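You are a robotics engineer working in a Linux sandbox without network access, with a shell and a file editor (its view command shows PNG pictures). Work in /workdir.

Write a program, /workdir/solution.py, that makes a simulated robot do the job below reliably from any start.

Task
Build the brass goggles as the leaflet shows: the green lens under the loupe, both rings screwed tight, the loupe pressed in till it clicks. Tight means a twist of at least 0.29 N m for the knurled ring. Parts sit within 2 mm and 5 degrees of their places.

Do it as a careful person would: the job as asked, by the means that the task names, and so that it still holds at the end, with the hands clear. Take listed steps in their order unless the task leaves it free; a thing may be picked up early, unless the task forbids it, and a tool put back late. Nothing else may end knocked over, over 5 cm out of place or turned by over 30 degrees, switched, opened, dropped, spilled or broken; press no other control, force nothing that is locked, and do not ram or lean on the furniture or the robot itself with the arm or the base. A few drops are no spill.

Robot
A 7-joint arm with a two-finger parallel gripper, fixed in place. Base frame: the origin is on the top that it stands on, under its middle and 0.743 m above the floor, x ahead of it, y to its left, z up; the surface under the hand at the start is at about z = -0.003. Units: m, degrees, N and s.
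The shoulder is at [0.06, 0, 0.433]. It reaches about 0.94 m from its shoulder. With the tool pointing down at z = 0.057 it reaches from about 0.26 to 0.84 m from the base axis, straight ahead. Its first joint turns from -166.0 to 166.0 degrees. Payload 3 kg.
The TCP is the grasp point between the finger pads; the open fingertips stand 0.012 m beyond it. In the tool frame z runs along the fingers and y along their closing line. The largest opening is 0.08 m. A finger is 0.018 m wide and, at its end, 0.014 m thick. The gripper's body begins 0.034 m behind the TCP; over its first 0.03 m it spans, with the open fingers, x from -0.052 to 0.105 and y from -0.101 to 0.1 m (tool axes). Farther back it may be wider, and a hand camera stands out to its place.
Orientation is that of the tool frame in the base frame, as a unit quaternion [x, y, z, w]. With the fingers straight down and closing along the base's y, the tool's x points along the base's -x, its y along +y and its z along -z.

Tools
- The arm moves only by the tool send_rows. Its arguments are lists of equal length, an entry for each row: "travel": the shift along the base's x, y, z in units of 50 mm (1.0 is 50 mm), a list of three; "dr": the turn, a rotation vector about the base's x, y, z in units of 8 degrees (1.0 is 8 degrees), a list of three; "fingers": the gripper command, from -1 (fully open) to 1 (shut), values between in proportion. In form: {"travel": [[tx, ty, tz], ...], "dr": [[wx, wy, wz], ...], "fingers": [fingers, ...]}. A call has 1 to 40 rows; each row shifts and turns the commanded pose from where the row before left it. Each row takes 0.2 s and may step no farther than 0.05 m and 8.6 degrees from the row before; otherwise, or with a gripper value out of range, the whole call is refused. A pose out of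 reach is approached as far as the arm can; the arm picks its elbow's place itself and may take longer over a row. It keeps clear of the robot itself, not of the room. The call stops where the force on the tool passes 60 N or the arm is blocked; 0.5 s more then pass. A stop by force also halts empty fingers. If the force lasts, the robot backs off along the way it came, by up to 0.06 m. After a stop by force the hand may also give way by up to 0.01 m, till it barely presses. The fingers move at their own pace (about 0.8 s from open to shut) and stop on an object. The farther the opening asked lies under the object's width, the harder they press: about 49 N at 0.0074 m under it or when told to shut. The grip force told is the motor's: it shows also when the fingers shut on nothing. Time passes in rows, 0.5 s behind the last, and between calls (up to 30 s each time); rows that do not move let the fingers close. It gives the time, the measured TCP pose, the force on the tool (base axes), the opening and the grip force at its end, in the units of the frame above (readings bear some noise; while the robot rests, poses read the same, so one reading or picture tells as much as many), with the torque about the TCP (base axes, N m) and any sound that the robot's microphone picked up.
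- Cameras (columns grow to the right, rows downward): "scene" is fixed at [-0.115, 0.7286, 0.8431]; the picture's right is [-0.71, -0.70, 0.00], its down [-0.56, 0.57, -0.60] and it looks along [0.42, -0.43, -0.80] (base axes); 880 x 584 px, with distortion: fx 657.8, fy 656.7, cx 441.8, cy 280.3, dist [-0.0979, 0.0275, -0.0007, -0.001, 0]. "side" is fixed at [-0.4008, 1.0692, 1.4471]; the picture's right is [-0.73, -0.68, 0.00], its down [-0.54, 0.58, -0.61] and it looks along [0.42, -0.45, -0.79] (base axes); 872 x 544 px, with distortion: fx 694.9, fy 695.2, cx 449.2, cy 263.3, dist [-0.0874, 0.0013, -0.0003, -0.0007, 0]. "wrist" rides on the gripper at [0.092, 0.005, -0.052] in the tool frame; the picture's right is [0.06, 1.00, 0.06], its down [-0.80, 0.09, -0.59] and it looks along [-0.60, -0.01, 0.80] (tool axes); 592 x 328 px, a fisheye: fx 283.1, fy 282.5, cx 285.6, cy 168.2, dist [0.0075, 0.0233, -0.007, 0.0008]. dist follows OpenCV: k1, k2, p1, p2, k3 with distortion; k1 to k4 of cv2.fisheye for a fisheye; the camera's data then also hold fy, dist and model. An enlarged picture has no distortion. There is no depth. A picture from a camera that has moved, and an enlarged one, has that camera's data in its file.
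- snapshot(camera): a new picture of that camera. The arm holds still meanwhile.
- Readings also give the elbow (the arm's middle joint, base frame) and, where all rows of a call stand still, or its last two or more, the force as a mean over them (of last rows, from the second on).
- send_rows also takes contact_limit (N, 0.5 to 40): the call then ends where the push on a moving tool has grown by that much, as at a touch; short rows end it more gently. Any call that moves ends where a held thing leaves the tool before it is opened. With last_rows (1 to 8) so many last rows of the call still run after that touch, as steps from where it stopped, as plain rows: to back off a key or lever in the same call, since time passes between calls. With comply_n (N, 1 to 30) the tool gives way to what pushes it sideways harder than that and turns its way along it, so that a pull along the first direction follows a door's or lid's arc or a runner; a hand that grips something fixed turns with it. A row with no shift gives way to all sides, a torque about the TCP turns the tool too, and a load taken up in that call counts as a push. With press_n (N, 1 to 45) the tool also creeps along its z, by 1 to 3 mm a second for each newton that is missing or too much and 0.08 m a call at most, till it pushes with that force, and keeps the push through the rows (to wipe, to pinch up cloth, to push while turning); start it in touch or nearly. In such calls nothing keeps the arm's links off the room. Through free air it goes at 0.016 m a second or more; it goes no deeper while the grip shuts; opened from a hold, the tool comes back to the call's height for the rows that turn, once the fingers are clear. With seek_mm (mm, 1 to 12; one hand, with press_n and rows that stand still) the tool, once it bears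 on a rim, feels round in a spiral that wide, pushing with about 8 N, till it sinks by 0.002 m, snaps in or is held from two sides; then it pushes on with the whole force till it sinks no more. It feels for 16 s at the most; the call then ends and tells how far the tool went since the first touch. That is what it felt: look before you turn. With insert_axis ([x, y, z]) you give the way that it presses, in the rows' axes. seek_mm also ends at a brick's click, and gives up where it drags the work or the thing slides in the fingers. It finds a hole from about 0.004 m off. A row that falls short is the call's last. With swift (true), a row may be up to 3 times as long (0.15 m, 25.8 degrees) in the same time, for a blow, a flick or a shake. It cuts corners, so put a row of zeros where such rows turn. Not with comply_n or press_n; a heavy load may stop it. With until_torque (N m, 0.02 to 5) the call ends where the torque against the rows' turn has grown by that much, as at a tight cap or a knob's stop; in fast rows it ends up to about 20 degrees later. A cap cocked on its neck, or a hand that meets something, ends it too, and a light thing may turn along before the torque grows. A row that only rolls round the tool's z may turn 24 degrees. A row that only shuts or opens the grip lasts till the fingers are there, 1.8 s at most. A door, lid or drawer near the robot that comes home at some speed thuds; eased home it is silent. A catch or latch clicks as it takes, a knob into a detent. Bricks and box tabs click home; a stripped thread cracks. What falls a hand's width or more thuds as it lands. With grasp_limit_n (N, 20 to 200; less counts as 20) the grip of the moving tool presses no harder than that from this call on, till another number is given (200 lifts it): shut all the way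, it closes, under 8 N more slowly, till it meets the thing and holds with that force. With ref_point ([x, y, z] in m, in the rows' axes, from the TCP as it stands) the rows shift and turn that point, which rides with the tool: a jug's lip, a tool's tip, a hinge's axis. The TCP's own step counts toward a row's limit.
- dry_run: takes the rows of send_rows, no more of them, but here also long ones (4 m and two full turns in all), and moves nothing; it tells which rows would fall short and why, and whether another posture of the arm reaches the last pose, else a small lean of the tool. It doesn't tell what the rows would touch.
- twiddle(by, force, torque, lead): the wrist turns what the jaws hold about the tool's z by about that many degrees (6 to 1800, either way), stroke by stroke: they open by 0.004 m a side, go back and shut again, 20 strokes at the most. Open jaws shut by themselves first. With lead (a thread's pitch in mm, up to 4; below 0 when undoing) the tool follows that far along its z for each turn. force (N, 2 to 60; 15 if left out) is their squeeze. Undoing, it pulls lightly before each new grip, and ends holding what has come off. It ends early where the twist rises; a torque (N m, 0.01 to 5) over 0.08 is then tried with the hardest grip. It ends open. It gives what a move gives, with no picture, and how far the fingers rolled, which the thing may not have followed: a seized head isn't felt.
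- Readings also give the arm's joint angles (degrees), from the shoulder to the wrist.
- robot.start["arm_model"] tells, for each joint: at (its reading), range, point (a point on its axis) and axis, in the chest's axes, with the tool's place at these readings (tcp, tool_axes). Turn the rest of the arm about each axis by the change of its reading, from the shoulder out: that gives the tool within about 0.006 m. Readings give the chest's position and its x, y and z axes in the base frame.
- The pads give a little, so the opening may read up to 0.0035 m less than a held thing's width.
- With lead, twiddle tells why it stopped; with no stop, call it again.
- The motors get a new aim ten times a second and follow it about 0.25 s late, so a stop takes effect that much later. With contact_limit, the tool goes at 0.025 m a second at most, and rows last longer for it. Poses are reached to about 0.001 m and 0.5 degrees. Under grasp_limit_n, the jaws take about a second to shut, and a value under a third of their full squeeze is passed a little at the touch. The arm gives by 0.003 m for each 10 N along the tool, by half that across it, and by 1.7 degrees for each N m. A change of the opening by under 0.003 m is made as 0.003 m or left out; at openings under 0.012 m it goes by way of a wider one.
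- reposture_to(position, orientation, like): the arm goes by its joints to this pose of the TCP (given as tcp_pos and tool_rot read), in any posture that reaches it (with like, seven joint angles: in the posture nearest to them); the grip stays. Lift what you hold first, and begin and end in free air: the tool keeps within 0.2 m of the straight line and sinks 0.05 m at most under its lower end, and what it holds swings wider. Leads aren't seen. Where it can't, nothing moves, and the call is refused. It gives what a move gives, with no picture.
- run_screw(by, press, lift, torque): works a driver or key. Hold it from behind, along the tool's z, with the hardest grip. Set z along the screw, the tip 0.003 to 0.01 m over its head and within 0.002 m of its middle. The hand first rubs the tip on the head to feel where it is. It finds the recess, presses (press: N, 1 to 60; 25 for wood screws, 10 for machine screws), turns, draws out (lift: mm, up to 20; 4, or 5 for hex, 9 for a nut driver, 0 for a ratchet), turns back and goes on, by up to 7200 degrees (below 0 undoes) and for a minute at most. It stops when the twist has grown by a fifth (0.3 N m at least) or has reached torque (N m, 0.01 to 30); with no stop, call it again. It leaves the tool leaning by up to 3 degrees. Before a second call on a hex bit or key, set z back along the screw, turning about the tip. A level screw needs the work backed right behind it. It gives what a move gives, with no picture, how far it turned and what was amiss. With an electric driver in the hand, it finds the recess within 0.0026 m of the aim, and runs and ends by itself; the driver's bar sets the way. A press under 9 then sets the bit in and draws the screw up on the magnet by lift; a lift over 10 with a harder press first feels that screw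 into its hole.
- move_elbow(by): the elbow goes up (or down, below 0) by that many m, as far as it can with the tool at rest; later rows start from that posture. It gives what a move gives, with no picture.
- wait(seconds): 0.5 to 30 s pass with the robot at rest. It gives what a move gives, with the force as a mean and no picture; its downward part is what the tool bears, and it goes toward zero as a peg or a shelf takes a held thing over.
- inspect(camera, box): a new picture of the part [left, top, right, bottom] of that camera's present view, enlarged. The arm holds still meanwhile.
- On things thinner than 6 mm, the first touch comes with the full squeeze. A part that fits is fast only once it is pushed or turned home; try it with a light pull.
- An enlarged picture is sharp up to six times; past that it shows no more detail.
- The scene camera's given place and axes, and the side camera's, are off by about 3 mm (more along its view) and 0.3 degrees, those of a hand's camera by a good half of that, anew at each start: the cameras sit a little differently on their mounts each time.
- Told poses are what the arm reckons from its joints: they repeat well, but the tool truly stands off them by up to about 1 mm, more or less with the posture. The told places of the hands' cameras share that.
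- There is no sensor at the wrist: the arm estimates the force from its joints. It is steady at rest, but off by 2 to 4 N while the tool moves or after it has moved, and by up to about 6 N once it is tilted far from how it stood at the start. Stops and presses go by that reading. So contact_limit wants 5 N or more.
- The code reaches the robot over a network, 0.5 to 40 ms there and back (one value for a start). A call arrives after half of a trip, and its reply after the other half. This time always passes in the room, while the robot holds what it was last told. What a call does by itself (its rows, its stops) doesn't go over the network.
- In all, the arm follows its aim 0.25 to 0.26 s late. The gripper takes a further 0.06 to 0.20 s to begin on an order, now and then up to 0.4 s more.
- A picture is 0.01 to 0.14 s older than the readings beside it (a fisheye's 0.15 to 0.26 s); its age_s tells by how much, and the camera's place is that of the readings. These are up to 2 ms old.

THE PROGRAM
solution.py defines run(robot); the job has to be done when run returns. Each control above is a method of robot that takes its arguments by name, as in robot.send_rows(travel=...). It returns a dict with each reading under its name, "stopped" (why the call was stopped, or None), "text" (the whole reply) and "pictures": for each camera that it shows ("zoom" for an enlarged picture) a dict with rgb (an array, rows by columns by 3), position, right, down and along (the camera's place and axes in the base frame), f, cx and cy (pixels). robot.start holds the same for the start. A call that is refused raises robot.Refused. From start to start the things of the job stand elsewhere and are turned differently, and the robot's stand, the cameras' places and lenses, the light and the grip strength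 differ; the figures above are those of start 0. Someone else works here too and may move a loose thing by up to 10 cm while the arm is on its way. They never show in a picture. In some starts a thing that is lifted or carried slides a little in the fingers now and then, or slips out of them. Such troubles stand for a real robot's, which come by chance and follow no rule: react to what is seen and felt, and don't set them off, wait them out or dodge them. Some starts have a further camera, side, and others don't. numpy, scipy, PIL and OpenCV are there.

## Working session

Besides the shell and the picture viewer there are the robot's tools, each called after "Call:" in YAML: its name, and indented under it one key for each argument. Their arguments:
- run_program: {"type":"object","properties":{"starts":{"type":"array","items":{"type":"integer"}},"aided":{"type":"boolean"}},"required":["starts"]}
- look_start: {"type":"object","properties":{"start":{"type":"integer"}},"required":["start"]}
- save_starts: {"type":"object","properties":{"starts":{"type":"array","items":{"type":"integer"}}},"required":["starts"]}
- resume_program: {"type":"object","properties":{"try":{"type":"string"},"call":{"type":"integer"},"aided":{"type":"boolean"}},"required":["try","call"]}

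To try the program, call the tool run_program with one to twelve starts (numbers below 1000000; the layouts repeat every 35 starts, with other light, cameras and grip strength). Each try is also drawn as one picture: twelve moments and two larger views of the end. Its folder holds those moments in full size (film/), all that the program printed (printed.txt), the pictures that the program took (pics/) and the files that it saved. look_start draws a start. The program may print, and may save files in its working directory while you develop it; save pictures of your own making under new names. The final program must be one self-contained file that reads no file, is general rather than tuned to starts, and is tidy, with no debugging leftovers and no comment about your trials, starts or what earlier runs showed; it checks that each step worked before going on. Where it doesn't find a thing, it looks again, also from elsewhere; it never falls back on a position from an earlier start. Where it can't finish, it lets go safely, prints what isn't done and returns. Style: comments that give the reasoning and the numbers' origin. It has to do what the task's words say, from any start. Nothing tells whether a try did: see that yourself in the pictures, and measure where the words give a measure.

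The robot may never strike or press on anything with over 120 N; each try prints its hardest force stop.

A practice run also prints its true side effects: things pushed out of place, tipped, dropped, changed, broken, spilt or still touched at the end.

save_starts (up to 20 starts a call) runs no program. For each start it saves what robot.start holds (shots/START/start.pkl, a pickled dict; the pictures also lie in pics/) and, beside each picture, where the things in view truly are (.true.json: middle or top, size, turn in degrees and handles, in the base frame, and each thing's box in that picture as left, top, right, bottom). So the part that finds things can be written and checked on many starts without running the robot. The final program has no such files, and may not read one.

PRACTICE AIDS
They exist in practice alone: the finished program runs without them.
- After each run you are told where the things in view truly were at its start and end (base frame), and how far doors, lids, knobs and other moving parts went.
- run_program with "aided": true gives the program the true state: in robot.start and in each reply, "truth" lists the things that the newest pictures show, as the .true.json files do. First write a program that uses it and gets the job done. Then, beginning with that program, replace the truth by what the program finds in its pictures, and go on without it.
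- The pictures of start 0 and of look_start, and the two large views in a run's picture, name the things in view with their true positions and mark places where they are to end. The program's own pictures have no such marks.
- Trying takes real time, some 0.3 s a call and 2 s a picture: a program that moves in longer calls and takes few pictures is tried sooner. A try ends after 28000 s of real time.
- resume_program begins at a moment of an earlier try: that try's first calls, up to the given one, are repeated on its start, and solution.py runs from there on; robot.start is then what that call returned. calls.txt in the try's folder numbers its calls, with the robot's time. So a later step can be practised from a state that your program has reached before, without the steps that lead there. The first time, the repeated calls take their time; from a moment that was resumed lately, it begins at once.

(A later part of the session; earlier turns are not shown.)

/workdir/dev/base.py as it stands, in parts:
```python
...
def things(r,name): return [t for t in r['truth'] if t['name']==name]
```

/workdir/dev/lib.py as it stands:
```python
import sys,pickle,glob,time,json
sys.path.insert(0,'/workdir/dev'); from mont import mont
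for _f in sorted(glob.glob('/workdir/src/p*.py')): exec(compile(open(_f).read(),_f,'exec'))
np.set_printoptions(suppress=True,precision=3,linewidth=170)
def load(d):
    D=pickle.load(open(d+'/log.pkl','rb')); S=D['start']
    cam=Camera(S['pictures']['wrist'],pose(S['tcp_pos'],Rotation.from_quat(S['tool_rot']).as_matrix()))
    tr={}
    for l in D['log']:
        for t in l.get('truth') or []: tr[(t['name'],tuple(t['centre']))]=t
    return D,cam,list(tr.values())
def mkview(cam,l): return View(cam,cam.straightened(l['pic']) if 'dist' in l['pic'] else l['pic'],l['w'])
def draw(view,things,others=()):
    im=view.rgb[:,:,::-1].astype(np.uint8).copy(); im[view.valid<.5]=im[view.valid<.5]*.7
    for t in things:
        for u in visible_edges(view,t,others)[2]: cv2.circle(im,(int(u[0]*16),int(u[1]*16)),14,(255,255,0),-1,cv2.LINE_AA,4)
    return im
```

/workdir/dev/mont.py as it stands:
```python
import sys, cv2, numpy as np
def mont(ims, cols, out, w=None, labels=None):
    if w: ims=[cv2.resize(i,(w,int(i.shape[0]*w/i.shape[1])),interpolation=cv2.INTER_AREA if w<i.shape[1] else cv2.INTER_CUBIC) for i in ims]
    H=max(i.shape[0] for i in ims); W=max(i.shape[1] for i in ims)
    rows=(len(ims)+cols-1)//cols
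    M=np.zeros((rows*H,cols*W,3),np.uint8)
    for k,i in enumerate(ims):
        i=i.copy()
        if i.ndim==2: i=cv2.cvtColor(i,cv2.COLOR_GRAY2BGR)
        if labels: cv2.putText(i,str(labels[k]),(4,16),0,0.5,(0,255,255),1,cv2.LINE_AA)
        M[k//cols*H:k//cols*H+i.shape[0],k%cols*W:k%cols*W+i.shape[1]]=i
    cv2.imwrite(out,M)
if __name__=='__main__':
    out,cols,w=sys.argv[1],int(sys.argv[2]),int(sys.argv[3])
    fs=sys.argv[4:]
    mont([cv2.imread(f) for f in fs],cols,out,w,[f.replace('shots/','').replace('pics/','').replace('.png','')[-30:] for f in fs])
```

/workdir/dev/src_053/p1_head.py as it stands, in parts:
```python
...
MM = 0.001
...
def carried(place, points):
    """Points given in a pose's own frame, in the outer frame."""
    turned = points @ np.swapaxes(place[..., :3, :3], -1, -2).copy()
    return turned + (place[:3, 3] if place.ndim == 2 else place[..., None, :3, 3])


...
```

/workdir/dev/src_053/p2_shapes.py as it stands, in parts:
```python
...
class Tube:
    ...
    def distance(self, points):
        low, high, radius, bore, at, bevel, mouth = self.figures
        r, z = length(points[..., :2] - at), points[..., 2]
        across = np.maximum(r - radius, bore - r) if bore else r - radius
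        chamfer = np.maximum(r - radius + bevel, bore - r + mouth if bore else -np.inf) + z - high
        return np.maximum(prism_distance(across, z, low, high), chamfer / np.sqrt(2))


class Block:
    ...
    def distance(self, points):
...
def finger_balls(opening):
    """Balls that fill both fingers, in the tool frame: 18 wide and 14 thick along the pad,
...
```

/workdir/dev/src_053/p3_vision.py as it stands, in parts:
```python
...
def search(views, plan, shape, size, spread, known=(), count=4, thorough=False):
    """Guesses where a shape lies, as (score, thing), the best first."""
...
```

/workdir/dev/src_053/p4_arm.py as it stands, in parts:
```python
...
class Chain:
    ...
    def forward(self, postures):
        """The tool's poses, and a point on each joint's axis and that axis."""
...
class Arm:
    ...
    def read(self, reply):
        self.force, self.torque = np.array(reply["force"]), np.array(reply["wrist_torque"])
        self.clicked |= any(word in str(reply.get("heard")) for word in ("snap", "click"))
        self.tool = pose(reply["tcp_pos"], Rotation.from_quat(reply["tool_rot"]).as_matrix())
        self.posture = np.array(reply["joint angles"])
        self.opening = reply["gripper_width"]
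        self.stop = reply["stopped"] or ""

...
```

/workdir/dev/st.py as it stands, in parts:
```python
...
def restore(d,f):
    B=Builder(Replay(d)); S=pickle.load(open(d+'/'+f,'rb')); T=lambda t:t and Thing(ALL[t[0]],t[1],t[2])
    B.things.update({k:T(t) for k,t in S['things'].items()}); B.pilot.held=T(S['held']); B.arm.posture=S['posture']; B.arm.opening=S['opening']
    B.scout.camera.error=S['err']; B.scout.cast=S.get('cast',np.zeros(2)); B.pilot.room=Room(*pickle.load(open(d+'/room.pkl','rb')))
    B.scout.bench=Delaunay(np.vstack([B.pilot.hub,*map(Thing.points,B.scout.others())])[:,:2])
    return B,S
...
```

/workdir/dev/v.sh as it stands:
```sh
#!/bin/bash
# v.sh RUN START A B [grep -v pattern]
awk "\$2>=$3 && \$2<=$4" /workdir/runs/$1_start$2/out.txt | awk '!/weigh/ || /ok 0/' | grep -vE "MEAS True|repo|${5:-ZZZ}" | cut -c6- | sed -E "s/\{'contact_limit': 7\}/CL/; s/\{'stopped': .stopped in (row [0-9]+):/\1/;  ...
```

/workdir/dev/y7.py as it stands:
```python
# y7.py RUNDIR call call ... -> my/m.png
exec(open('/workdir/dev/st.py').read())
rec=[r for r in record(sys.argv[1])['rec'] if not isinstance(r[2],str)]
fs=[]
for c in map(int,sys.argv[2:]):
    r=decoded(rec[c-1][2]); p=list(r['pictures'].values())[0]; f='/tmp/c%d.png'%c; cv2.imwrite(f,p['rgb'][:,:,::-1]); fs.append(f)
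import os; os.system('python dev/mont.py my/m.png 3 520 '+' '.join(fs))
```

View /workdir/runs/053_start349/film.png

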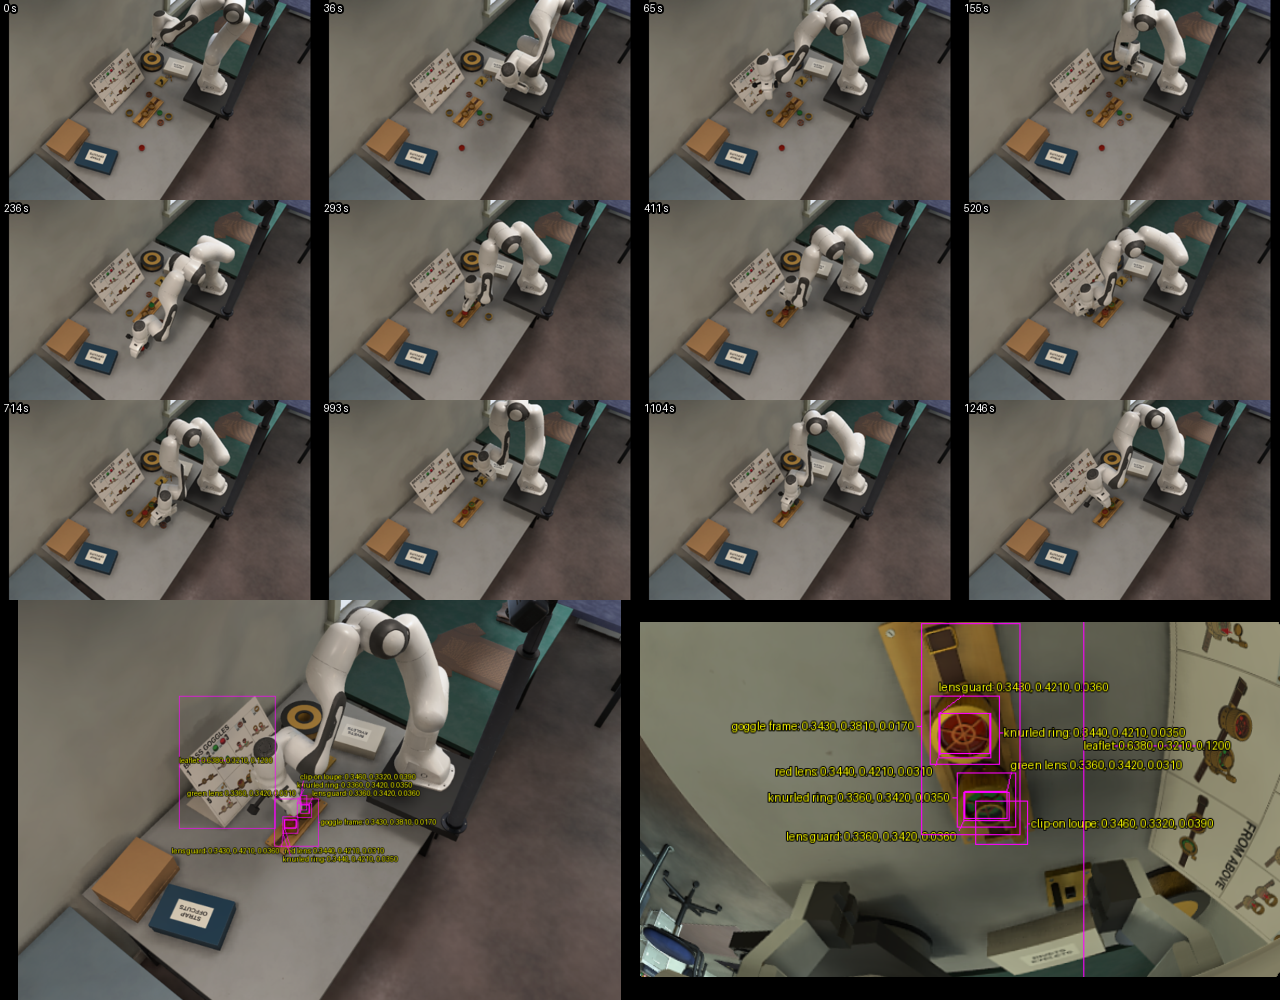

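```bash
cd /workdir && dev/v.sh 053 349 222 290 | grep -v "tilt17[0-9]" | cut -c1-125
```

```text
222 FIT#44 0.88 knurled ring [336.5 340.9 64.5] tilt0.1 yaw-15.4 d [ 0.2 -0.1 0. ] r [-0.1 -0.1 -0. ]
223 [ 0.5 0.1 -18.8] r-0 CL p [336.3 340.8 61.4] F [-1.3, -0.2, -0.2] w54.0/35 
224 [ 0. 0. -16.7] r0 CL p [336.1 341.2 45.4] F [-2.5, 0.0, 1.0] w54.0/35 row 11 TOUCH
225 [ 0.3 0. -0.4] r0 p [336.2 341.3 45.5] F [-4.4, -1.6, 2.0] w54.0/35 
226 [-0.2 0.1 0.5] r-0 p [336.2 341.3 45.5] F [-4.3, -1.6, 1.9] w54.0/35 
227 jaws p [337.1 341.7 45.6] F [-2.1, -0.3, 0.6] w63.8/0 
228 [ 0. 0. 50.] r0 p [336.2 341.3 96. ] F [-1.2, 0.8, -0.9] w63.8/0 
229 jaws p [336.3 341.4 95.9] F [-1.2, 0.7, -1.0] w79.8/0 
235 FIT#45 0.87 goggle frame [340.3 381.3 -9.8] tilt0.0 yaw-94.6 d [ 0. -0.8 -0.1] r [0. 0. 1.]
235 FIT#46 0.84 knurled ring [337. 341.4 28.5] tilt0.2 yaw-15.4 d [ 0.7 0. -0.7] r [ 0.1 -0.1 -0. ]
235 AT first ring True [-0.1 -0.1 -0.9] tilt0.2
237 jaws p [336.6 341.3 80.5] F [-1.3, 0.4, 1.0] w61.6/0 
238 [ -0. -0. -40.] r0 CL p [337. 341.4 40.9] F [-0.3, -0.6, 0.0] w61.6/0 
239 jaws p [336.9 341.3 41. ] F [-0.4, -0.6, 0.0] w61.6/0 
240 [0. 0. 0.] r85 p [337. 341.2 40.8] F [-1.7, 0.2, 0.2] w61.6/0 
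241 jaws {'grasp_limit_n': 20} p [336.6 341.1 40.7] F [-1.7, 0.5, 0.5] w54.7/18 
242 [0. 0. 0.] r-170 {'until_torque': 0.35} p [336.5 341.3 40.5] F [-1.5, 0.4, -0.9] w54.7/18 
243 jaws p [336.7 341.2 40.7] F [-0.8, -0.4, -0.9] w59.7/0 
244 [0. 0. 0.] r170 p [336.9 341.3 41. ] F [-0.6, 0.4, -0.2] w59.7/0 
245 jaws {'grasp_limit_n': 20} p [336.6 341.4 41. ] F [-0.9, 0.5, 0.2] w54.0/16 
246 [0. 0. 0.] r-170 {'until_torque': 0.35} p [336.7 341.1 40.6] F [-1.5, 1.6, 0.1] w54.0/16 
247 jaws p [336.6 341.1 41.3] F [-1.4, 1.0, -0.5] w60.0/0 
248 [0. 0. 0.] r170 p [336.8 341. 40.7] F [-1.0, -0.6, -1.0] Tz 0.22 w60.0/0 
249 jaws {'grasp_limit_n': 20} p [336.6 341.3 40.7] F [-1.0, -0.5, -0.6] w54.3/17 
250 [0. 0. 0.] r-170 {'until_torque': 0.35} p [336.7 341.2 40.4] F [-2.4, 0.8, -1.4] w54.3/17 
251 jaws p [337. 341.1 40.6] F [-1.9, 0.0, -1.2] w60.4/0 
252 [0. 0. 0.] r170 p [336.6 341.5 40.7] F [-1.5, -0.1, -0.4] w60.4/0 
253 jaws {'grasp_limit_n': 20} p [336.5 341. 40.6] F [-1.7, 0.0, -0.4] w53.6/18 
254 [0. 0. 0.] r-170 {'until_torque': 0.35} p [336.5 341.5 40.5] F [-0.9, 1.1, 0.2] w53.6/18 
255 jaws p [336.8 341.2 40.9] F [-2.0, 0.6, 0.8] w59.7/0 
256 [0. 0. 0.] r170 p [337.2 341.1 41.3] F [-2.2, -1.1, -0.2] w59.7/0 
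257 jaws {'grasp_limit_n': 20} p [336.7 341.1 41.3] F [-4.6, -2.2, 0.6] w54.3/18 
258 [0. 0. 0.] r-170 {'until_torque': 0.35} p [336.7 341.6 40.3] F [-2.4, -0.1, -0.4] w54.3/17 
259 jaws p [336.8 341.8 41.5] F [-2.3, 0.1, -0.3] w60.4/0 
260 [0. 0. 0.] r170 p [337.2 341.3 40.8] F [-0.9, -0.6, -1.0] w60.4/0 
261 jaws {'grasp_limit_n': 20} p [336.7 341.4 40.9] F [-1.0, -0.5, -1.0] w54.0/17 
262 [0. 0. 0.] r-170 {'until_torque': 0.35} p [336.7 340.2 40.2] F [-1.4, -0.1, 0.3] Tz 0.23 w54.0/18 row 20 the torque grew 
263 jaws p [336.7 340.2 40.2] F [-2.0, 0.0, 0.0] w60.0/0 
264 [0.4 1.1 0.5] r149 p [336.3 342.6 39.9] F [-1.4, 0.4, -0.4] w60.0/0 
265 [0. 0. 0.] r-1 p [336.1 342.2 40.8] F [-1.6, 0.2, -0.8] w60.0/0 
266 [0. 0. 0.] r-1 p [336.1 342.1 40.6] F [-1.9, -0.1, -0.4] w60.0/0 
267 [0. 0. 0.] r-1 p [336.2 342.1 40.6] F [-1.3, -0.2, -0.8] w60.0/0 
268 [0. 0. 0.] r-1 p [336.1 342.1 40.6] F [-1.1, -0.1, -0.8] w60.0/0 
269 [0. 0. 0.] r-1 p [336.1 342.1 40.6] F [-1.2, 0.1, -0.9] w60.0/0 
270 jaws {'grasp_limit_n': 200} p [336.2 342.1 40.6] F [-1.3, 0.0, -0.9] w53.6/60 
271 [0. 0. 0.] r-2 p [335.6 342.2 40.6] F [-3.2, -0.2, -0.8] Tz 0.43 w53.6/61 
272 [0. 0. 0.] r-2 p [335.6 342.2 40.8] F [-5.4, 0.6, 0.6] Tz 0.44 w53.6/60 
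273 [0. 0. 0.] r-2 p [335.9 342.7 40.8] F [-3.9, 1.7, -0.2] Tz 0.38 w53.2/58 
274 [0. 0. 0.] r-2 p [335.7 342.4 40.8] F [-3.7, 0.8, -0.6] Tz 0.63 w53.2/59 
275 [0. 0. 0.] r-2 p [335.6 342.2 40.8] F [-3.3, 0.3, -0.4] Tz 0.74 w53.2/58 
276 jaws p [336.2 342. 39.8] F [-1.0, -0.7, -0.2] w60.0/0 
276 TWIST 0.57
277 jaws p [336.2 342. 39.8] F [-1.0, -0.7, 0.0] w60.0/0 
278 [ 0. 0. 50.] r0 p [336.5 342. 90.6] F [-1.1, 0.1, -0.6] w60.0/0 
279 jaws p [336.4 342. 90.5] F [-1.2, 0.2, -0.5] w80.2/0 
285 FIT#48 0.82 goggle frame [339.9 382.4 -9.8] tilt0.0 yaw-95.9 d [-0.4 1. -0. ] r [ 0. 0. -1.3]
285 FIT#49 0.83 knurled ring [335.9 342.6 24.5] tilt0.2 yaw-0.0 d [-1.3 1.3 -0. ] r [ 0.2 -0.1 -0. ]
285 AT first ring True [-0.2 0.1 -0. ] tilt0.2
285 STEP screw_on second ring 1
285 STEP mount second ring 1
285 STEP mount second guard 1 8
285 AT second guard True [-0.4 1. -0.1] tilt0.2
288 FIT#51 0.92 knurled ring [452. 465.1 -10.3] tilt0.1 yaw6.7 d [-0.9 -0.2 0.4] r [ 0. -0.1 0. ]
289 jaws p [452.8 465.7 70.5] F [-2.0, -2.0, 0.2] w63.8/0 
290 [ -0.9 -0.2 -56.5] r0 CL p [451.8 465.3 13.8] F [-3.2, 0.5, 0.5] w63.8/0 
```

```bash
cd /workdir && for s in 350 351 352 353; do echo $s; grep -E "until_torque|TWIST|STEP screw" runs/053_start$s/out.txt | sed -E "s/.*STEP screw_on (\w+).*/\n \1:/; s/.*TWIST/T/; s/^ *[0-9]+ +([0-9]+) send.* r(-?[0-9]+) \{'until.* Tz (\S+) w\S+ *(\{'stopped': 'stopped in row ([0-9]+))?.*/\1:r\2,\3,s\5/" | tr '\n' ' ' | cut -c1-700; echo; done
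```

```text
350
  first: 270:r-170,0.09,s3 T 0.00 296:r-170,0.06,s 300:r-170,-0.08,s 304:r-170,-0.03,s 308:r-170,0.1,s 312:r-170,-0.05,s 316:r-170,-0.57,s22 T 0.60   second: 371:r-170,-0.01,s8 T 0.00 397:r-170,-0.17,s 401:r-170,-0.05,s 405:r-170,0.0,s 409:r-170,-0.06,s 413:r-170,0.04,s 417:r-170,0.14,s13 T 0.30 T 0.61   first: T 0.57   second: T 0.62 

351
  first: 258:r-170,0.22,s 262:r-170,0.17,s 266:r-170,0.2,s 270:r-170,0.25,s T 0.04 296:r-170,0.34,s T 0.06 322:r-170,0.24,s T 0.67   second: 384:r-170,0.2,s 388:r-170,0.23,s T 0.11 414:r-170,0.2,s 418:r-170,0.13,s 422:r-170,0.1,s 426:r-170,0.2,s 430:r-170,0.01,s8 T 0.64   first: T 0.49   second: T 0.51 

352
  first: 290:r-170,0.23,s T 0.06 316:r-170,0.16,s 320:r-170,0.21,s 324:r-170,0.24,s T 0.13 350:r-170,0.24,s T 0.07 376:r-170,0.24,s T 0.14 402:r-170,-0.01,s8 T 0.59   second: 456:r-170,0.16,s 460:r-170,0.24,s T 0.00 486:r-170,0.08,s 490:r-170,0.18,s 494:r-170,0.25,s T 0.00 520:r-170,0.04,s 524:r-170,0.13,s15 T 0.59   first: T 0.62   second: T 0.57 

353
  first: 307:r-170,-0.05,s 311:r-170,0.08,s 315:r-170,0.23,s T 0.07 341:r-170,0.04,s 345:r-170,0.09,s 349:r-170,0.07,s 353:r-170,-0.33,s17 T 0.69   second: 409:r-170,-0.08,s 413:r-170,0.1,s 417:r-170,0.1,s 421:r-170,-0.1,s 425:r-170,0.06,s 429:r-170,-0.02,s 433:r-170,-0.23,s20 T 0.68   first: T 0.56   second: T 0.54 
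```

```bash
cd /workdir && grep -n "inspect" runs/053_start349/calls.txt | awk -F: '$1>190 && $1<312{printf $1" "}'; python dev/y7.py runs/053_start349 232 235 282 285; python dev/mont.py my/m.png 4 380 /tmp/c232.png /tmp/c235.png /tmp/c282.png /tmp/c285.png
```

```text
192 202 205 208 215 220 222 232 235 282 285 288 295 300 303 306 309 
```

View /workdir/my/m.png

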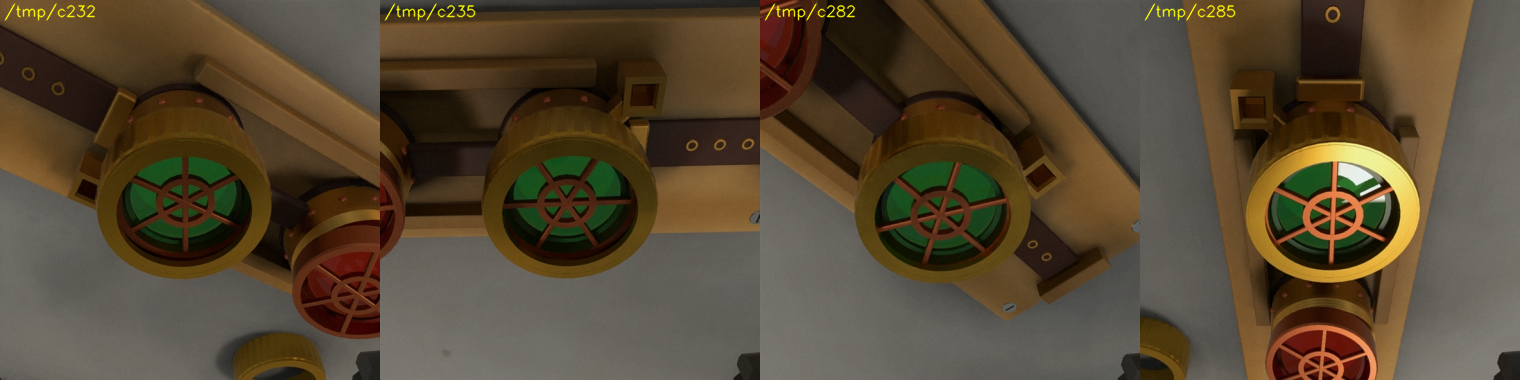

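```bash
cd /workdir && awk '$2>=291 && $2<=312' runs/053_start349/out.txt | grep -v "weigh" | cut -c6-150 | tr -s ' '; R=runs/053_start349; python dev/y7.py $R 295 300 303 306; python dev/mont.py my/m.png 4 380 /tmp/c295.png /tmp/c300.png /tmp/c303.png /tmp/c306.png
```

```text
291 send t522 [ 0. 0. -8.1] r0 {'contact_limit': 7} p [451.8 465.2 5.9] F [-2.6, -0.2, 0.5] Tz 0.08 w63.8/0 
292 send t524 [0. 0. 0.] r0 {'grasp_limit_n': 35} p [451.8 465.2 5.8] F [-2.7, -0.2, 0.6] Tz 0.08 w54.0/36 
293 send t525 [-0.1 -0. 40. ] r0 p [451.5 465.3 45.5] F [-2.3, 0.1, -2.0] Tz 0.0 w54.0/36 
295 FIT#53 0.79 knurled ring [452.1 465.6 30.1] tilt0.1 yaw6.7 d [0.6 0.3 0.8] r [-0.1 0.1 -0. ] s1.056
296 repo t528 p [452. 464.5 109.9] F [-2.2, -0.3, -1.4] Tz 0.1 w54.0/36 
297 repo t530 p [344.5 422.6 110.4] F [0.3, 0.8, -1.9] Tz 0.14 w54.0/36 
298 repo t530 p [344.7 423.1 79.4] F [-0.8, -0.2, -1.3] Tz 0.09 w54.0/36 
300 FIT#54 0.45 lens guard [342.8 419. 30.4] tilt0.2 yaw22.5 d [-2.4 -3.6 0.2] r [ 0. -0. -2.] s1.056
300 FIT#55 0.50 lens guard [346.2 418. 43.3] tilt179.8 yaw22.2 d [ 3.5 -1. 1.3] r [ 0. -0. -0.4] s1.056
300 MEAS False 0.50 second guard
301 repo t535 p [346.7 428.8 113. ] F [-1.5, 0.6, -1.3] Tz -0.02 w54.0/36 
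304 repo t540 p [348.3 417.5 113. ] F [0.2, 0.6, -1.3] Tz 0.09 w54.0/36 
307 repo t548 p [339.1 422.2 112.9] F [-2.9, 1.0, -0.9] Tz 0.02 w54.0/36 
309 FIT#56 0.92 lens guard [344.6 420.2 35. ] tilt13.3 yaw9.0 d [-0.2 -3.8 4.6] r [ 12.5 4.7 -15.5] s1.056
309 FIT#57 0.71 lens guard [345.2 417.7 45.7] tilt167.0 yaw11.1 d [-0. 0.1 -0.6] r [-0.2 -0.5 2. ] s1.056
309 MEAS True 0.92 second guard
309 SETBACK the second guard has shifted
311 repo t555 p [451.9 464.8 36. ] F [-1.4, -0.3, -0.1] Tz -0.05 w54.0/35 
312 send t558 [ 0. 0. -30.] r-0 {'contact_limit': 7} p [452.2 465.1 6.6] F [-1.4, 0.4, -1.1] Tz -0.13 w54.0/36 
```

View /workdir/my/m.png

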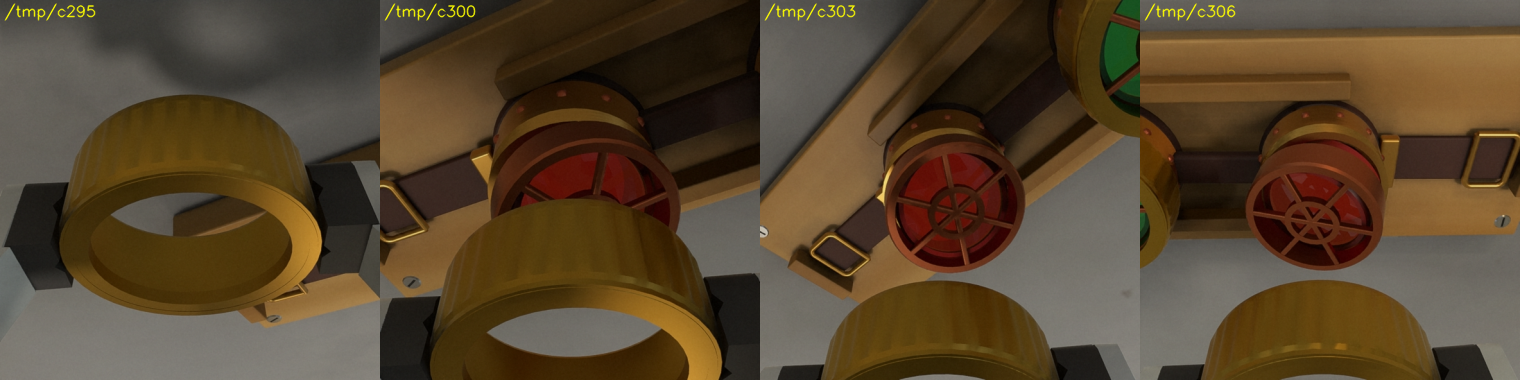

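```bash
cd /workdir && cat > /tmp/g.py <<'E'
exec(open('/workdir/dev/st.py').read())
B,S=restore('runs/053_start349','st285.pkl')
rec=[r for r in B.arm.robot.rec if not isinstance(r[2],str)]
g=B.things['second guard']; prev=None
for c in range(277,300):
    n,a,r=rec[c-1]
    if 'tcp_pos' not in r: continue
    q=np.array(r['joint angles']); path=np.linspace(prev if prev is not None else q,q,40); prev=q
    T=B.arm.chain.forward(path)[0]; P=np.vstack([B.pilot.hand,finger_balls(r['gripper_width'])])
    d=g.distance(carried(T,P[:,:3]))-P[:,3]; i,j=np.unravel_index(d.argmin(),d.shape)
    print(c,n,'gap %.1f'%(d.min()/MM),i,P[j]/MM,q.astype(int))
E
python /tmp/g.py; cat > solution.py <<'E'
def run(robot):
    pass
E
```

```text
277 send_rows gap 41.5 0 [  6.    -33.     -0.556   3.   ] [  46   38    1  139  -16    1 -176]
278 send_rows gap 40.7 11 [  9.  -33.5  12.    0. ] [  44   29    3  144  -13    7 -179]
279 send_rows gap 56.6 39 [  9.  -40.1  12.    0. ] [  44   29    3  144  -13    7 -179]
280 reposture_to gap 56.6 0 [  9.  -40.1  12.    0. ] [  43   25    6  143   -9   16 -166]
281 wait gap 66.3 39 [  9.  -47.1  12.    0. ] [  43   25    6  143   -9   16 -166]
283 reposture_to gap 54.1 12 [  9.  -54.1  12.    0. ] [ 42  26   7 146   0   3 -42]
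284 wait gap 76.3 39 [ -9.  -40.1  12.    0. ] [ 42  26   7 146   0   3 -42]
286 reposture_to gap 27.4 28 [-9.  54.1 12.   0. ] [ 40  46   9 108 -15  25 -89]
287 wait gap 51.0 39 [-9.  54.1 12.   0. ] [ 40  46   8 108 -15  25 -89]
289 send_rows gap 55.4 0 [-9.  45.9 12.   0. ] [ 40  46   8 108 -15  25 -89]
290 send_rows gap 29.9 39 [-11.  94. -42.   8.] [ 41  55   7 104 -16  21 -88]
291 send_rows gap 28.5 39 [-11.  94. -42.   8.] [ 41  56   7 103 -16  21 -88]
292 send_rows gap 28.4 39 [-11.  94. -42.   8.] [ 41  56   7 103 -16  21 -88]
293 send_rows gap 28.4 0 [-11.  94. -42.   8.] [ 40  50   8 107 -16  23 -88]
294 wait gap 49.2 0 [-11.  94. -42.   8.] [ 40  50   8 107 -16  23 -88]
296 reposture_to gap 49.7 0 [-11.  94. -42.   8.] [ 37  41  11 111 -15  28 -89]
297 reposture_to gap 55.4 22 [-9. 41. 12.  0.] [ 42  31  10 132 -19  17 -86]
298 reposture_to gap 25.9 39 [ 0. 27. 12.  0.] [ 45  36   7 130 -18  14 -86]
299 wait gap 25.8 39 [  0. -27.  12.   0.] [ 45  36   7 130 -18  14 -86]
```

Call:
resume_program:
  try: "053_start349"
  call: 288

```text
start 349: the program ran to its end; ended at 516 s after 0 calls; force stops 0; side effects: none; picture: runs/054_start349/film.png
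truly, at the start (base frame, m): red lens middle [0.23, 0.653, -0.001], turned 180.0 degrees; lens guard middle [0.217, 0.419, -0.004], turned -9.0 degrees; green lens middle [0.262, 0.353, -0.001], turned 18.0 degrees; lens guard middle [0.416, 0.246, -0.004], turned 131.0 degrees; knurled ring middle [0.451, 0.464, 0.001], turned 110.0 degrees; knurled ring middle [0.189, 0.351, 0.001], turned 143.0 degrees; clip-on loupe middle [0.361, 0.03, 0.002], turned -146.0 degrees; gold filament spool middle [0.563, -0.054, 0.021], turned -56.0 degrees; rivet box middle [0.337, -0.09, 0.017], turned 8.0 degrees; leaflet middle [0.638, 0.321, 0.12], turned -94.0 degrees; goggle frame middle [0.343, 0.381, 0.017], turned -95.0 degrees
truly, at the end (base frame, m): red lens middle [0.344, 0.421, 0.033], turned 156.0 degrees; lens guard middle [0.335, 0.343, 0.036], turned -35.0 degrees; green lens middle [0.335, 0.342, 0.031], turned 13.0 degrees; lens guard middle [0.344, 0.419, 0.041], turned 142.0 degrees; knurled ring middle [0.451, 0.464, 0.001], turned 110.0 degrees; knurled ring middle [0.335, 0.342, 0.035], turned -131.0 degrees; clip-on loupe middle [0.361, 0.03, 0.002], turned -146.0 degrees; goggle frame middle [0.343, 0.382, 0.017], turned -96.0 degrees; leaflet middle [0.638, 0.321, 0.12], turned -94.0 degrees; offcut box middle [0.434, 0.867, 0.02], turned 14.0 degrees
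```

Call:
resume_program:
  try: "053_start349"
  call: 261

```text
start 349: the program ran to its end; ended at 475 s after 0 calls; force stops 0; side effects: gg ring is still touched; picture: runs/055_start349/film.png
truly, at the start (base frame, m): red lens middle [0.23, 0.653, -0.001], turned 180.0 degrees; lens guard middle [0.217, 0.419, -0.004], turned -9.0 degrees; green lens middle [0.262, 0.353, -0.001], turned 18.0 degrees; lens guard middle [0.416, 0.246, -0.004], turned 131.0 degrees; knurled ring middle [0.451, 0.464, 0.001], turned 110.0 degrees; knurled ring middle [0.189, 0.351, 0.001], turned 143.0 degrees; clip-on loupe middle [0.361, 0.03, 0.002], turned -146.0 degrees; gold filament spool middle [0.563, -0.054, 0.021], turned -56.0 degrees; rivet box middle [0.337, -0.09, 0.017], turned 8.0 degrees; leaflet middle [0.638, 0.321, 0.12], turned -94.0 degrees; goggle frame middle [0.343, 0.381, 0.017], turned -95.0 degrees
truly, at the end (base frame, m): red lens middle [0.344, 0.421, 0.033], turned 157.0 degrees; lens guard middle [0.336, 0.342, 0.036], turned -34.0 degrees; green lens middle [0.337, 0.341, 0.031], turned 13.0 degrees; lens guard middle [0.344, 0.418, 0.041], turned 143.0 degrees; knurled ring middle [0.451, 0.464, 0.001], turned 110.0 degrees; knurled ring middle [0.336, 0.341, 0.036], turned -6.0 degrees; clip-on loupe middle [0.361, 0.03, 0.002], turned -146.0 degrees; goggle frame middle [0.343, 0.381, 0.017], turned -95.0 degrees; leaflet middle [0.638, 0.321, 0.12], turned -94.0 degrees; rivet box middle [0.337, -0.09, 0.017], turned 8.0 degrees
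```

Call:
resume_program:
  try: "053_start349"
  call: 263

```text
start 349: the program ran to its end; ended at 481 s after 0 calls; force stops 0; side effects: the hand isn't clear of gg guard; picture: runs/056_start349/film.png
truly, at the start (base frame, m): red lens middle [0.23, 0.653, -0.001], turned 180.0 degrees; lens guard middle [0.217, 0.419, -0.004], turned -9.0 degrees; green lens middle [0.262, 0.353, -0.001], turned 18.0 degrees; lens guard middle [0.416, 0.246, -0.004], turned 131.0 degrees; knurled ring middle [0.451, 0.464, 0.001], turned 110.0 degrees; knurled ring middle [0.189, 0.351, 0.001], turned 143.0 degrees; clip-on loupe middle [0.361, 0.03, 0.002], turned -146.0 degrees; gold filament spool middle [0.563, -0.054, 0.021], turned -56.0 degrees; rivet box middle [0.337, -0.09, 0.017], turned 8.0 degrees; leaflet middle [0.638, 0.321, 0.12], turned -94.0 degrees; goggle frame middle [0.343, 0.381, 0.017], turned -95.0 degrees
truly, at the end (base frame, m): red lens middle [0.343, 0.422, 0.033], turned 158.0 degrees; lens guard middle [0.336, 0.343, 0.036], turned -34.0 degrees; green lens middle [0.336, 0.343, 0.031], turned 14.0 degrees; lens guard middle [0.343, 0.419, 0.041], turned 144.0 degrees; knurled ring middle [0.451, 0.464, 0.001], turned 110.0 degrees; knurled ring middle [0.336, 0.342, 0.035], turned -127.0 degrees; goggle frame middle [0.342, 0.382, 0.017], turned -95.0 degrees; leaflet middle [0.638, 0.321, 0.12], turned -94.0 degrees; rivet box middle [0.337, -0.09, 0.017], turned 8.0 degrees
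```

Call:
resume_program:
  try: "053_start349"
  call: 248

```text
start 349: the program ran to its end; ended at 429 s after 0 calls; force stops 0; side effects: the hand isn't clear of gg ring; picture: runs/057_start349/film.png
truly, at the start (base frame, m): red lens middle [0.23, 0.653, -0.001], turned 180.0 degrees; lens guard middle [0.217, 0.419, -0.004], turned -9.0 degrees; green lens middle [0.262, 0.353, -0.001], turned 18.0 degrees; lens guard middle [0.416, 0.246, -0.004], turned 131.0 degrees; knurled ring middle [0.451, 0.464, 0.001], turned 110.0 degrees; knurled ring middle [0.189, 0.351, 0.001], turned 143.0 degrees; clip-on loupe middle [0.361, 0.03, 0.002], turned -146.0 degrees; gold filament spool middle [0.563, -0.054, 0.021], turned -56.0 degrees; rivet box middle [0.337, -0.09, 0.017], turned 8.0 degrees; leaflet middle [0.638, 0.321, 0.12], turned -94.0 degrees; goggle frame middle [0.343, 0.381, 0.017], turned -95.0 degrees
truly, at the end (base frame, m): red lens middle [0.344, 0.421, 0.033], turned 158.0 degrees; lens guard middle [0.336, 0.342, 0.036], turned -34.0 degrees; green lens middle [0.337, 0.341, 0.031], turned 13.0 degrees; lens guard middle [0.344, 0.418, 0.041], turned 143.0 degrees; knurled ring middle [0.451, 0.464, 0.001], turned 110.0 degrees; knurled ring middle [0.336, 0.341, 0.038], turned 144.0 degrees; clip-on loupe middle [0.361, 0.03, 0.002], turned -146.0 degrees; goggle frame middle [0.343, 0.381, 0.017], turned -95.0 degrees; leaflet middle [0.638, 0.321, 0.12], turned -94.0 degrees; rivet box middle [0.337, -0.09, 0.017], turned 8.0 degrees
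```

Call:
resume_program:
  try: "053_start349"
  call: 242

```text
start 349: the program ran to its end; ended at 410 s after 0 calls; force stops 0; side effects: gg ring is still touched; picture: runs/058_start349/film.png
truly, at the start (base frame, m): red lens middle [0.23, 0.653, -0.001], turned 180.0 degrees; lens guard middle [0.217, 0.419, -0.004], turned -9.0 degrees; green lens middle [0.262, 0.353, -0.001], turned 18.0 degrees; lens guard middle [0.416, 0.246, -0.004], turned 131.0 degrees; knurled ring middle [0.451, 0.464, 0.001], turned 110.0 degrees; knurled ring middle [0.189, 0.351, 0.001], turned 143.0 degrees; clip-on loupe middle [0.361, 0.03, 0.002], turned -146.0 degrees; gold filament spool middle [0.563, -0.054, 0.021], turned -56.0 degrees; rivet box middle [0.337, -0.09, 0.017], turned 8.0 degrees; leaflet middle [0.638, 0.321, 0.12], turned -94.0 degrees; goggle frame middle [0.343, 0.381, 0.017], turned -95.0 degrees
truly, at the end (base frame, m): red lens middle [0.344, 0.421, 0.034], turned 158.0 degrees; lens guard middle [0.336, 0.342, 0.037], turned -34.0 degrees; green lens middle [0.337, 0.341, 0.031], turned 13.0 degrees; lens guard middle [0.344, 0.418, 0.042], turned 143.0 degrees; knurled ring middle [0.451, 0.464, 0.001], turned 110.0 degrees; knurled ring middle [0.336, 0.341, 0.039], turned -46.0 degrees; clip-on loupe middle [0.361, 0.03, 0.002], turned -146.0 degrees; goggle frame middle [0.343, 0.381, 0.018], turned -95.0 degrees; leaflet middle [0.638, 0.321, 0.12], turned -94.0 degrees; rivet box middle [0.337, -0.09, 0.017], turned 8.0 degrees
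```

Call:
resume_program:
  try: "053_start349"
  call: 241

```text
start 349: the program ran to its end; ended at 405 s after 0 calls; force stops 0; side effects: gg ring is still touched; picture: runs/059_start349/film.png
truly, at the start (base frame, m): red lens middle [0.23, 0.653, -0.001], turned 180.0 degrees; lens guard middle [0.217, 0.419, -0.004], turned -9.0 degrees; green lens middle [0.262, 0.353, -0.001], turned 18.0 degrees; lens guard middle [0.416, 0.246, -0.004], turned 131.0 degrees; knurled ring middle [0.451, 0.464, 0.001], turned 110.0 degrees; knurled ring middle [0.189, 0.351, 0.001], turned 143.0 degrees; clip-on loupe middle [0.361, 0.03, 0.002], turned -146.0 degrees; gold filament spool middle [0.563, -0.054, 0.021], turned -56.0 degrees; rivet box middle [0.337, -0.09, 0.017], turned 8.0 degrees; leaflet middle [0.638, 0.321, 0.12], turned -94.0 degrees; goggle frame middle [0.343, 0.381, 0.017], turned -95.0 degrees
truly, at the end (base frame, m): red lens middle [0.343, 0.421, 0.033], turned 158.0 degrees; lens guard middle [0.336, 0.342, 0.036], turned -34.0 degrees; green lens middle [0.337, 0.342, 0.031], turned 14.0 degrees; lens guard middle [0.344, 0.418, 0.041], turned 144.0 degrees; knurled ring middle [0.451, 0.464, 0.001], turned 110.0 degrees; knurled ring middle [0.336, 0.341, 0.039], turned 125.0 degrees; clip-on loupe middle [0.361, 0.03, 0.002], turned -146.0 degrees; goggle frame middle [0.343, 0.381, 0.017], turned -95.0 degrees; leaflet middle [0.638, 0.321, 0.12], turned -94.0 degrees; rivet box middle [0.337, -0.09, 0.017], turned 8.0 degrees
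```

Call:
resume_program:
  try: "053_start349"
  call: 240

```text
start 349: the program ran to its end; ended at 404 s after 0 calls; force stops 0; side effects: the hand isn't clear of gg lens green; picture: runs/060_start349/film.png
truly, at the start (base frame, m): red lens middle [0.23, 0.653, -0.001], turned 180.0 degrees; lens guard middle [0.217, 0.419, -0.004], turned -9.0 degrees; green lens middle [0.262, 0.353, -0.001], turned 18.0 degrees; lens guard middle [0.416, 0.246, -0.004], turned 131.0 degrees; knurled ring middle [0.451, 0.464, 0.001], turned 110.0 degrees; knurled ring middle [0.189, 0.351, 0.001], turned 143.0 degrees; clip-on loupe middle [0.361, 0.03, 0.002], turned -146.0 degrees; gold filament spool middle [0.563, -0.054, 0.021], turned -56.0 degrees; rivet box middle [0.337, -0.09, 0.017], turned 8.0 degrees; leaflet middle [0.638, 0.321, 0.12], turned -94.0 degrees; goggle frame middle [0.343, 0.381, 0.017], turned -95.0 degrees
truly, at the end (base frame, m): red lens middle [0.343, 0.421, 0.033], turned 158.0 degrees; lens guard middle [0.336, 0.342, 0.036], turned -34.0 degrees; green lens middle [0.337, 0.342, 0.031], turned 14.0 degrees; lens guard middle [0.344, 0.418, 0.041], turned 143.0 degrees; knurled ring middle [0.451, 0.464, 0.001], turned 110.0 degrees; knurled ring middle [0.336, 0.341, 0.039], turned 125.0 degrees; clip-on loupe middle [0.361, 0.03, 0.002], turned -146.0 degrees; goggle frame middle [0.343, 0.381, 0.017], turned -95.0 degrees; leaflet middle [0.638, 0.321, 0.12], turned -94.0 degrees; rivet box middle [0.337, -0.09, 0.017], turned 8.0 degrees
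```

Call:
resume_program:
  try: "053_start349"
  call: 223

```text
start 349: the program ran to its end; ended at 374 s after 0 calls; force stops 0; side effects: gg ring is still touched; picture: runs/061_start349/film.png
truly, at the start (base frame, m): red lens middle [0.23, 0.653, -0.001], turned 180.0 degrees; lens guard middle [0.217, 0.419, -0.004], turned -9.0 degrees; green lens middle [0.262, 0.353, -0.001], turned 18.0 degrees; lens guard middle [0.416, 0.246, -0.004], turned 131.0 degrees; knurled ring middle [0.451, 0.464, 0.001], turned 110.0 degrees; knurled ring middle [0.189, 0.351, 0.001], turned 143.0 degrees; clip-on loupe middle [0.361, 0.03, 0.002], turned -146.0 degrees; gold filament spool middle [0.563, -0.054, 0.021], turned -56.0 degrees; rivet box middle [0.337, -0.09, 0.017], turned 8.0 degrees; leaflet middle [0.638, 0.321, 0.12], turned -94.0 degrees; goggle frame middle [0.343, 0.381, 0.017], turned -95.0 degrees
truly, at the end (base frame, m): red lens middle [0.344, 0.422, 0.031], turned 159.0 degrees; lens guard middle [0.336, 0.341, 0.036], turned -35.0 degrees; green lens middle [0.336, 0.342, 0.031], turned 6.0 degrees; lens guard middle [0.345, 0.422, 0.036], turned 144.0 degrees; knurled ring middle [0.451, 0.464, 0.001], turned 110.0 degrees; knurled ring middle [0.336, 0.341, 0.055], turned 123.0 degrees; clip-on loupe middle [0.361, 0.03, 0.002], turned -146.0 degrees; goggle frame middle [0.343, 0.382, 0.017], turned -96.0 degrees; leaflet middle [0.638, 0.321, 0.12], turned -94.0 degrees; rivet box middle [0.337, -0.09, 0.017], turned 8.0 degrees
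```

Call:
resume_program:
  try: "053_start349"
  call: 224

```text
start 349: the program ran to its end; ended at 377 s after 0 calls; force stops 0; side effects: gg ring is still touched; picture: runs/062_start349/film.png
truly, at the start (base frame, m): red lens middle [0.23, 0.653, -0.001], turned 180.0 degrees; lens guard middle [0.217, 0.419, -0.004], turned -9.0 degrees; green lens middle [0.262, 0.353, -0.001], turned 18.0 degrees; lens guard middle [0.416, 0.246, -0.004], turned 131.0 degrees; knurled ring middle [0.451, 0.464, 0.001], turned 110.0 degrees; knurled ring middle [0.189, 0.351, 0.001], turned 143.0 degrees; clip-on loupe middle [0.361, 0.03, 0.002], turned -146.0 degrees; gold filament spool middle [0.563, -0.054, 0.021], turned -56.0 degrees; rivet box middle [0.337, -0.09, 0.017], turned 8.0 degrees; leaflet middle [0.638, 0.321, 0.12], turned -94.0 degrees; goggle frame middle [0.343, 0.381, 0.017], turned -95.0 degrees
truly, at the end (base frame, m): red lens middle [0.343, 0.421, 0.033], turned 158.0 degrees; lens guard middle [0.337, 0.342, 0.037], turned -32.0 degrees; green lens middle [0.337, 0.342, 0.031], turned 14.0 degrees; lens guard middle [0.344, 0.418, 0.041], turned 143.0 degrees; knurled ring middle [0.451, 0.464, 0.001], turned 110.0 degrees; knurled ring middle [0.336, 0.341, 0.039], turned 125.0 degrees; goggle frame middle [0.343, 0.381, 0.017], turned -95.0 degrees; leaflet middle [0.638, 0.321, 0.12], turned -94.0 degrees; rivet box middle [0.337, -0.09, 0.017], turned 8.0 degrees
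```

```bash
cd /workdir; cat > solution.py <<'E'
def run(robot):
    def go(dz,n,f):
        r=robot.send_rows(travel=[[0,0,dz/n/50]]*n,dr=[[0,0,0]]*n,fingers=[f]*n)
        print(r['tcp_pos'],r['force'],r['gripper_width'],r.get('heard'))
    go(-12.7,8,1); go(0,2,-0.6); go(50,4,-0.6)
E
```

```text
(no output)
```

Call:
resume_program:
  try: "053_start349"
  call: 223

```text
start 349: the program ran to its end; ended at 379 s after 3 calls; force stops 0; side effects: none; picture: runs/063_start349/film.png
truly, at the start (base frame, m): red lens middle [0.23, 0.653, -0.001], turned 180.0 degrees; lens guard middle [0.217, 0.419, -0.004], turned -9.0 degrees; green lens middle [0.262, 0.353, -0.001], turned 18.0 degrees; lens guard middle [0.416, 0.246, -0.004], turned 131.0 degrees; knurled ring middle [0.451, 0.464, 0.001], turned 110.0 degrees; knurled ring middle [0.189, 0.351, 0.001], turned 143.0 degrees; clip-on loupe middle [0.361, 0.03, 0.002], turned -146.0 degrees; gold filament spool middle [0.563, -0.054, 0.021], turned -56.0 degrees; rivet box middle [0.337, -0.09, 0.017], turned 8.0 degrees; leaflet middle [0.638, 0.321, 0.12], turned -94.0 degrees; goggle frame middle [0.343, 0.381, 0.017], turned -95.0 degrees
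truly, at the end (base frame, m): red lens middle [0.343, 0.421, 0.031], turned 153.0 degrees; lens guard middle [0.314, 0.32, 0.026], turned -23.0 degrees; green lens middle [0.336, 0.343, 0.031], turned 19.0 degrees; lens guard middle [0.343, 0.421, 0.036], turned 140.0 degrees; knurled ring middle [0.451, 0.464, 0.001], turned 110.0 degrees; knurled ring middle [0.312, 0.316, 0.03], turned 145.0 degrees; goggle frame middle [0.343, 0.382, 0.017], turned -95.0 degrees; leaflet middle [0.638, 0.321, 0.12], turned -94.0 degrees; rivet box middle [0.337, -0.09, 0.017], turned 8.0 degrees
[0.3367, 0.3411, 0.0498] [-1.7, 0.2, 0.6] 0.054 None
[0.3367, 0.3412, 0.0498] [-1.7, 0.2, 1.0] 0.0638 None
[0.3365, 0.3411, 0.0995] [-1.4, 0.5, -0.8] 0.0638 None
```

```bash
cd /workdir; cat > dev/z2.py <<'E'
import glob,re,numpy as np
rows=[]
num=lambda s:np.array(s.split(),float)
for f in sorted(glob.glob('runs/0[2-9]*_start*/out.txt')):
    if int(f[5:8])<22: continue
    L=open(f).read().split('\n'); off=None; fr=None; st=0; F=None
    for l in L:
        m=re.search(r'AT first guard True \[(.*?)\]',l)
        if m and off is None: off=num(m.group(1))
        if 'STEP mount first ring' in l: st=1
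        m=re.search(r"send t\d+ \[\s*(\S+)\s+(\S+)\s+(\S+)\s*\] r-?0 \{'contact_limit': 7\} p \[(.*?)\] F \[(.*?)\]",l)
        if st and m and -17.6<float(m.group(3))<-14: F='TOUCH' in l
        m=re.search(r'FIT.*goggle frame .* d \[(.*?)\] r \[(.*?)\]',l)
        if st and m and F is not None and off is not None:
            rows.append((np.hypot(*off[:2]),np.hypot(*num(m.group(1))[:2]),abs(num(m.group(2))[2]),F,f[5:8]+':'+f[14:-8])); break
rows.sort(key=lambda r:-r[0])
print(len(rows),np.percentile([r[0] for r in rows],[10,50,90]))
print(' | '.join('%.1f %.1f %.1f %d %s'%r for r in rows[:12])); print([(i,np.round(r[:3],1),r[4]) for i,r in enumerate(rows) if r[4] in('049:341','053:349')])
a=np.array([r[:4] for r in rows],float); print(np.corrcoef(a.T)[0], a[:30,3].mean(), a[-30:,3].mean())
E
python dev/z2.py; grep -E "AT (green|first guard)" runs/053_start349/out.txt | head -4
```

```text
89 [0.2236068  0.60827625 1.08523317]
1.4 0.2 0.3 1 022:140 | 1.3 0.6 0.0 1 024:173 | 1.3 0.1 0.6 1 023:158 | 1.2 0.3 0.1 0 024:174 | 1.2 0.5 0.0 1 030:316 | 1.2 0.4 0.5 0 031:322 | 1.2 0.9 0.0 0 028:312 | 1.1 0.7 0.9 0 027:310 | 1.1 0.4 0.2 1 046:337 | 1.1 1.2 0.0 0 049:342 | 1.1 0.6 0.0 0 049:345 | 1.1 0.8 0.4 0 053:352
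[(13, array([1. , 0.8, 1. ]), '053:349'), (32, array([0.8, 0.7, 0.2]), '049:341')]
[1.         0.20013994 0.12611369 0.1334534 ] 0.4666666666666667 0.3333333333333333
 579 120 AT green lens True [-0.  -0.1 -0.1] tilt0.1
 648 146 AT green lens True [ 0.2 -0.3 -0.2] tilt0.1
 729 175 AT first guard True [ 1.  -0.1 -0.3] tilt0.2
 791 205 AT first guard True [ 1.  -0.2 -0.4] tilt0.2
```

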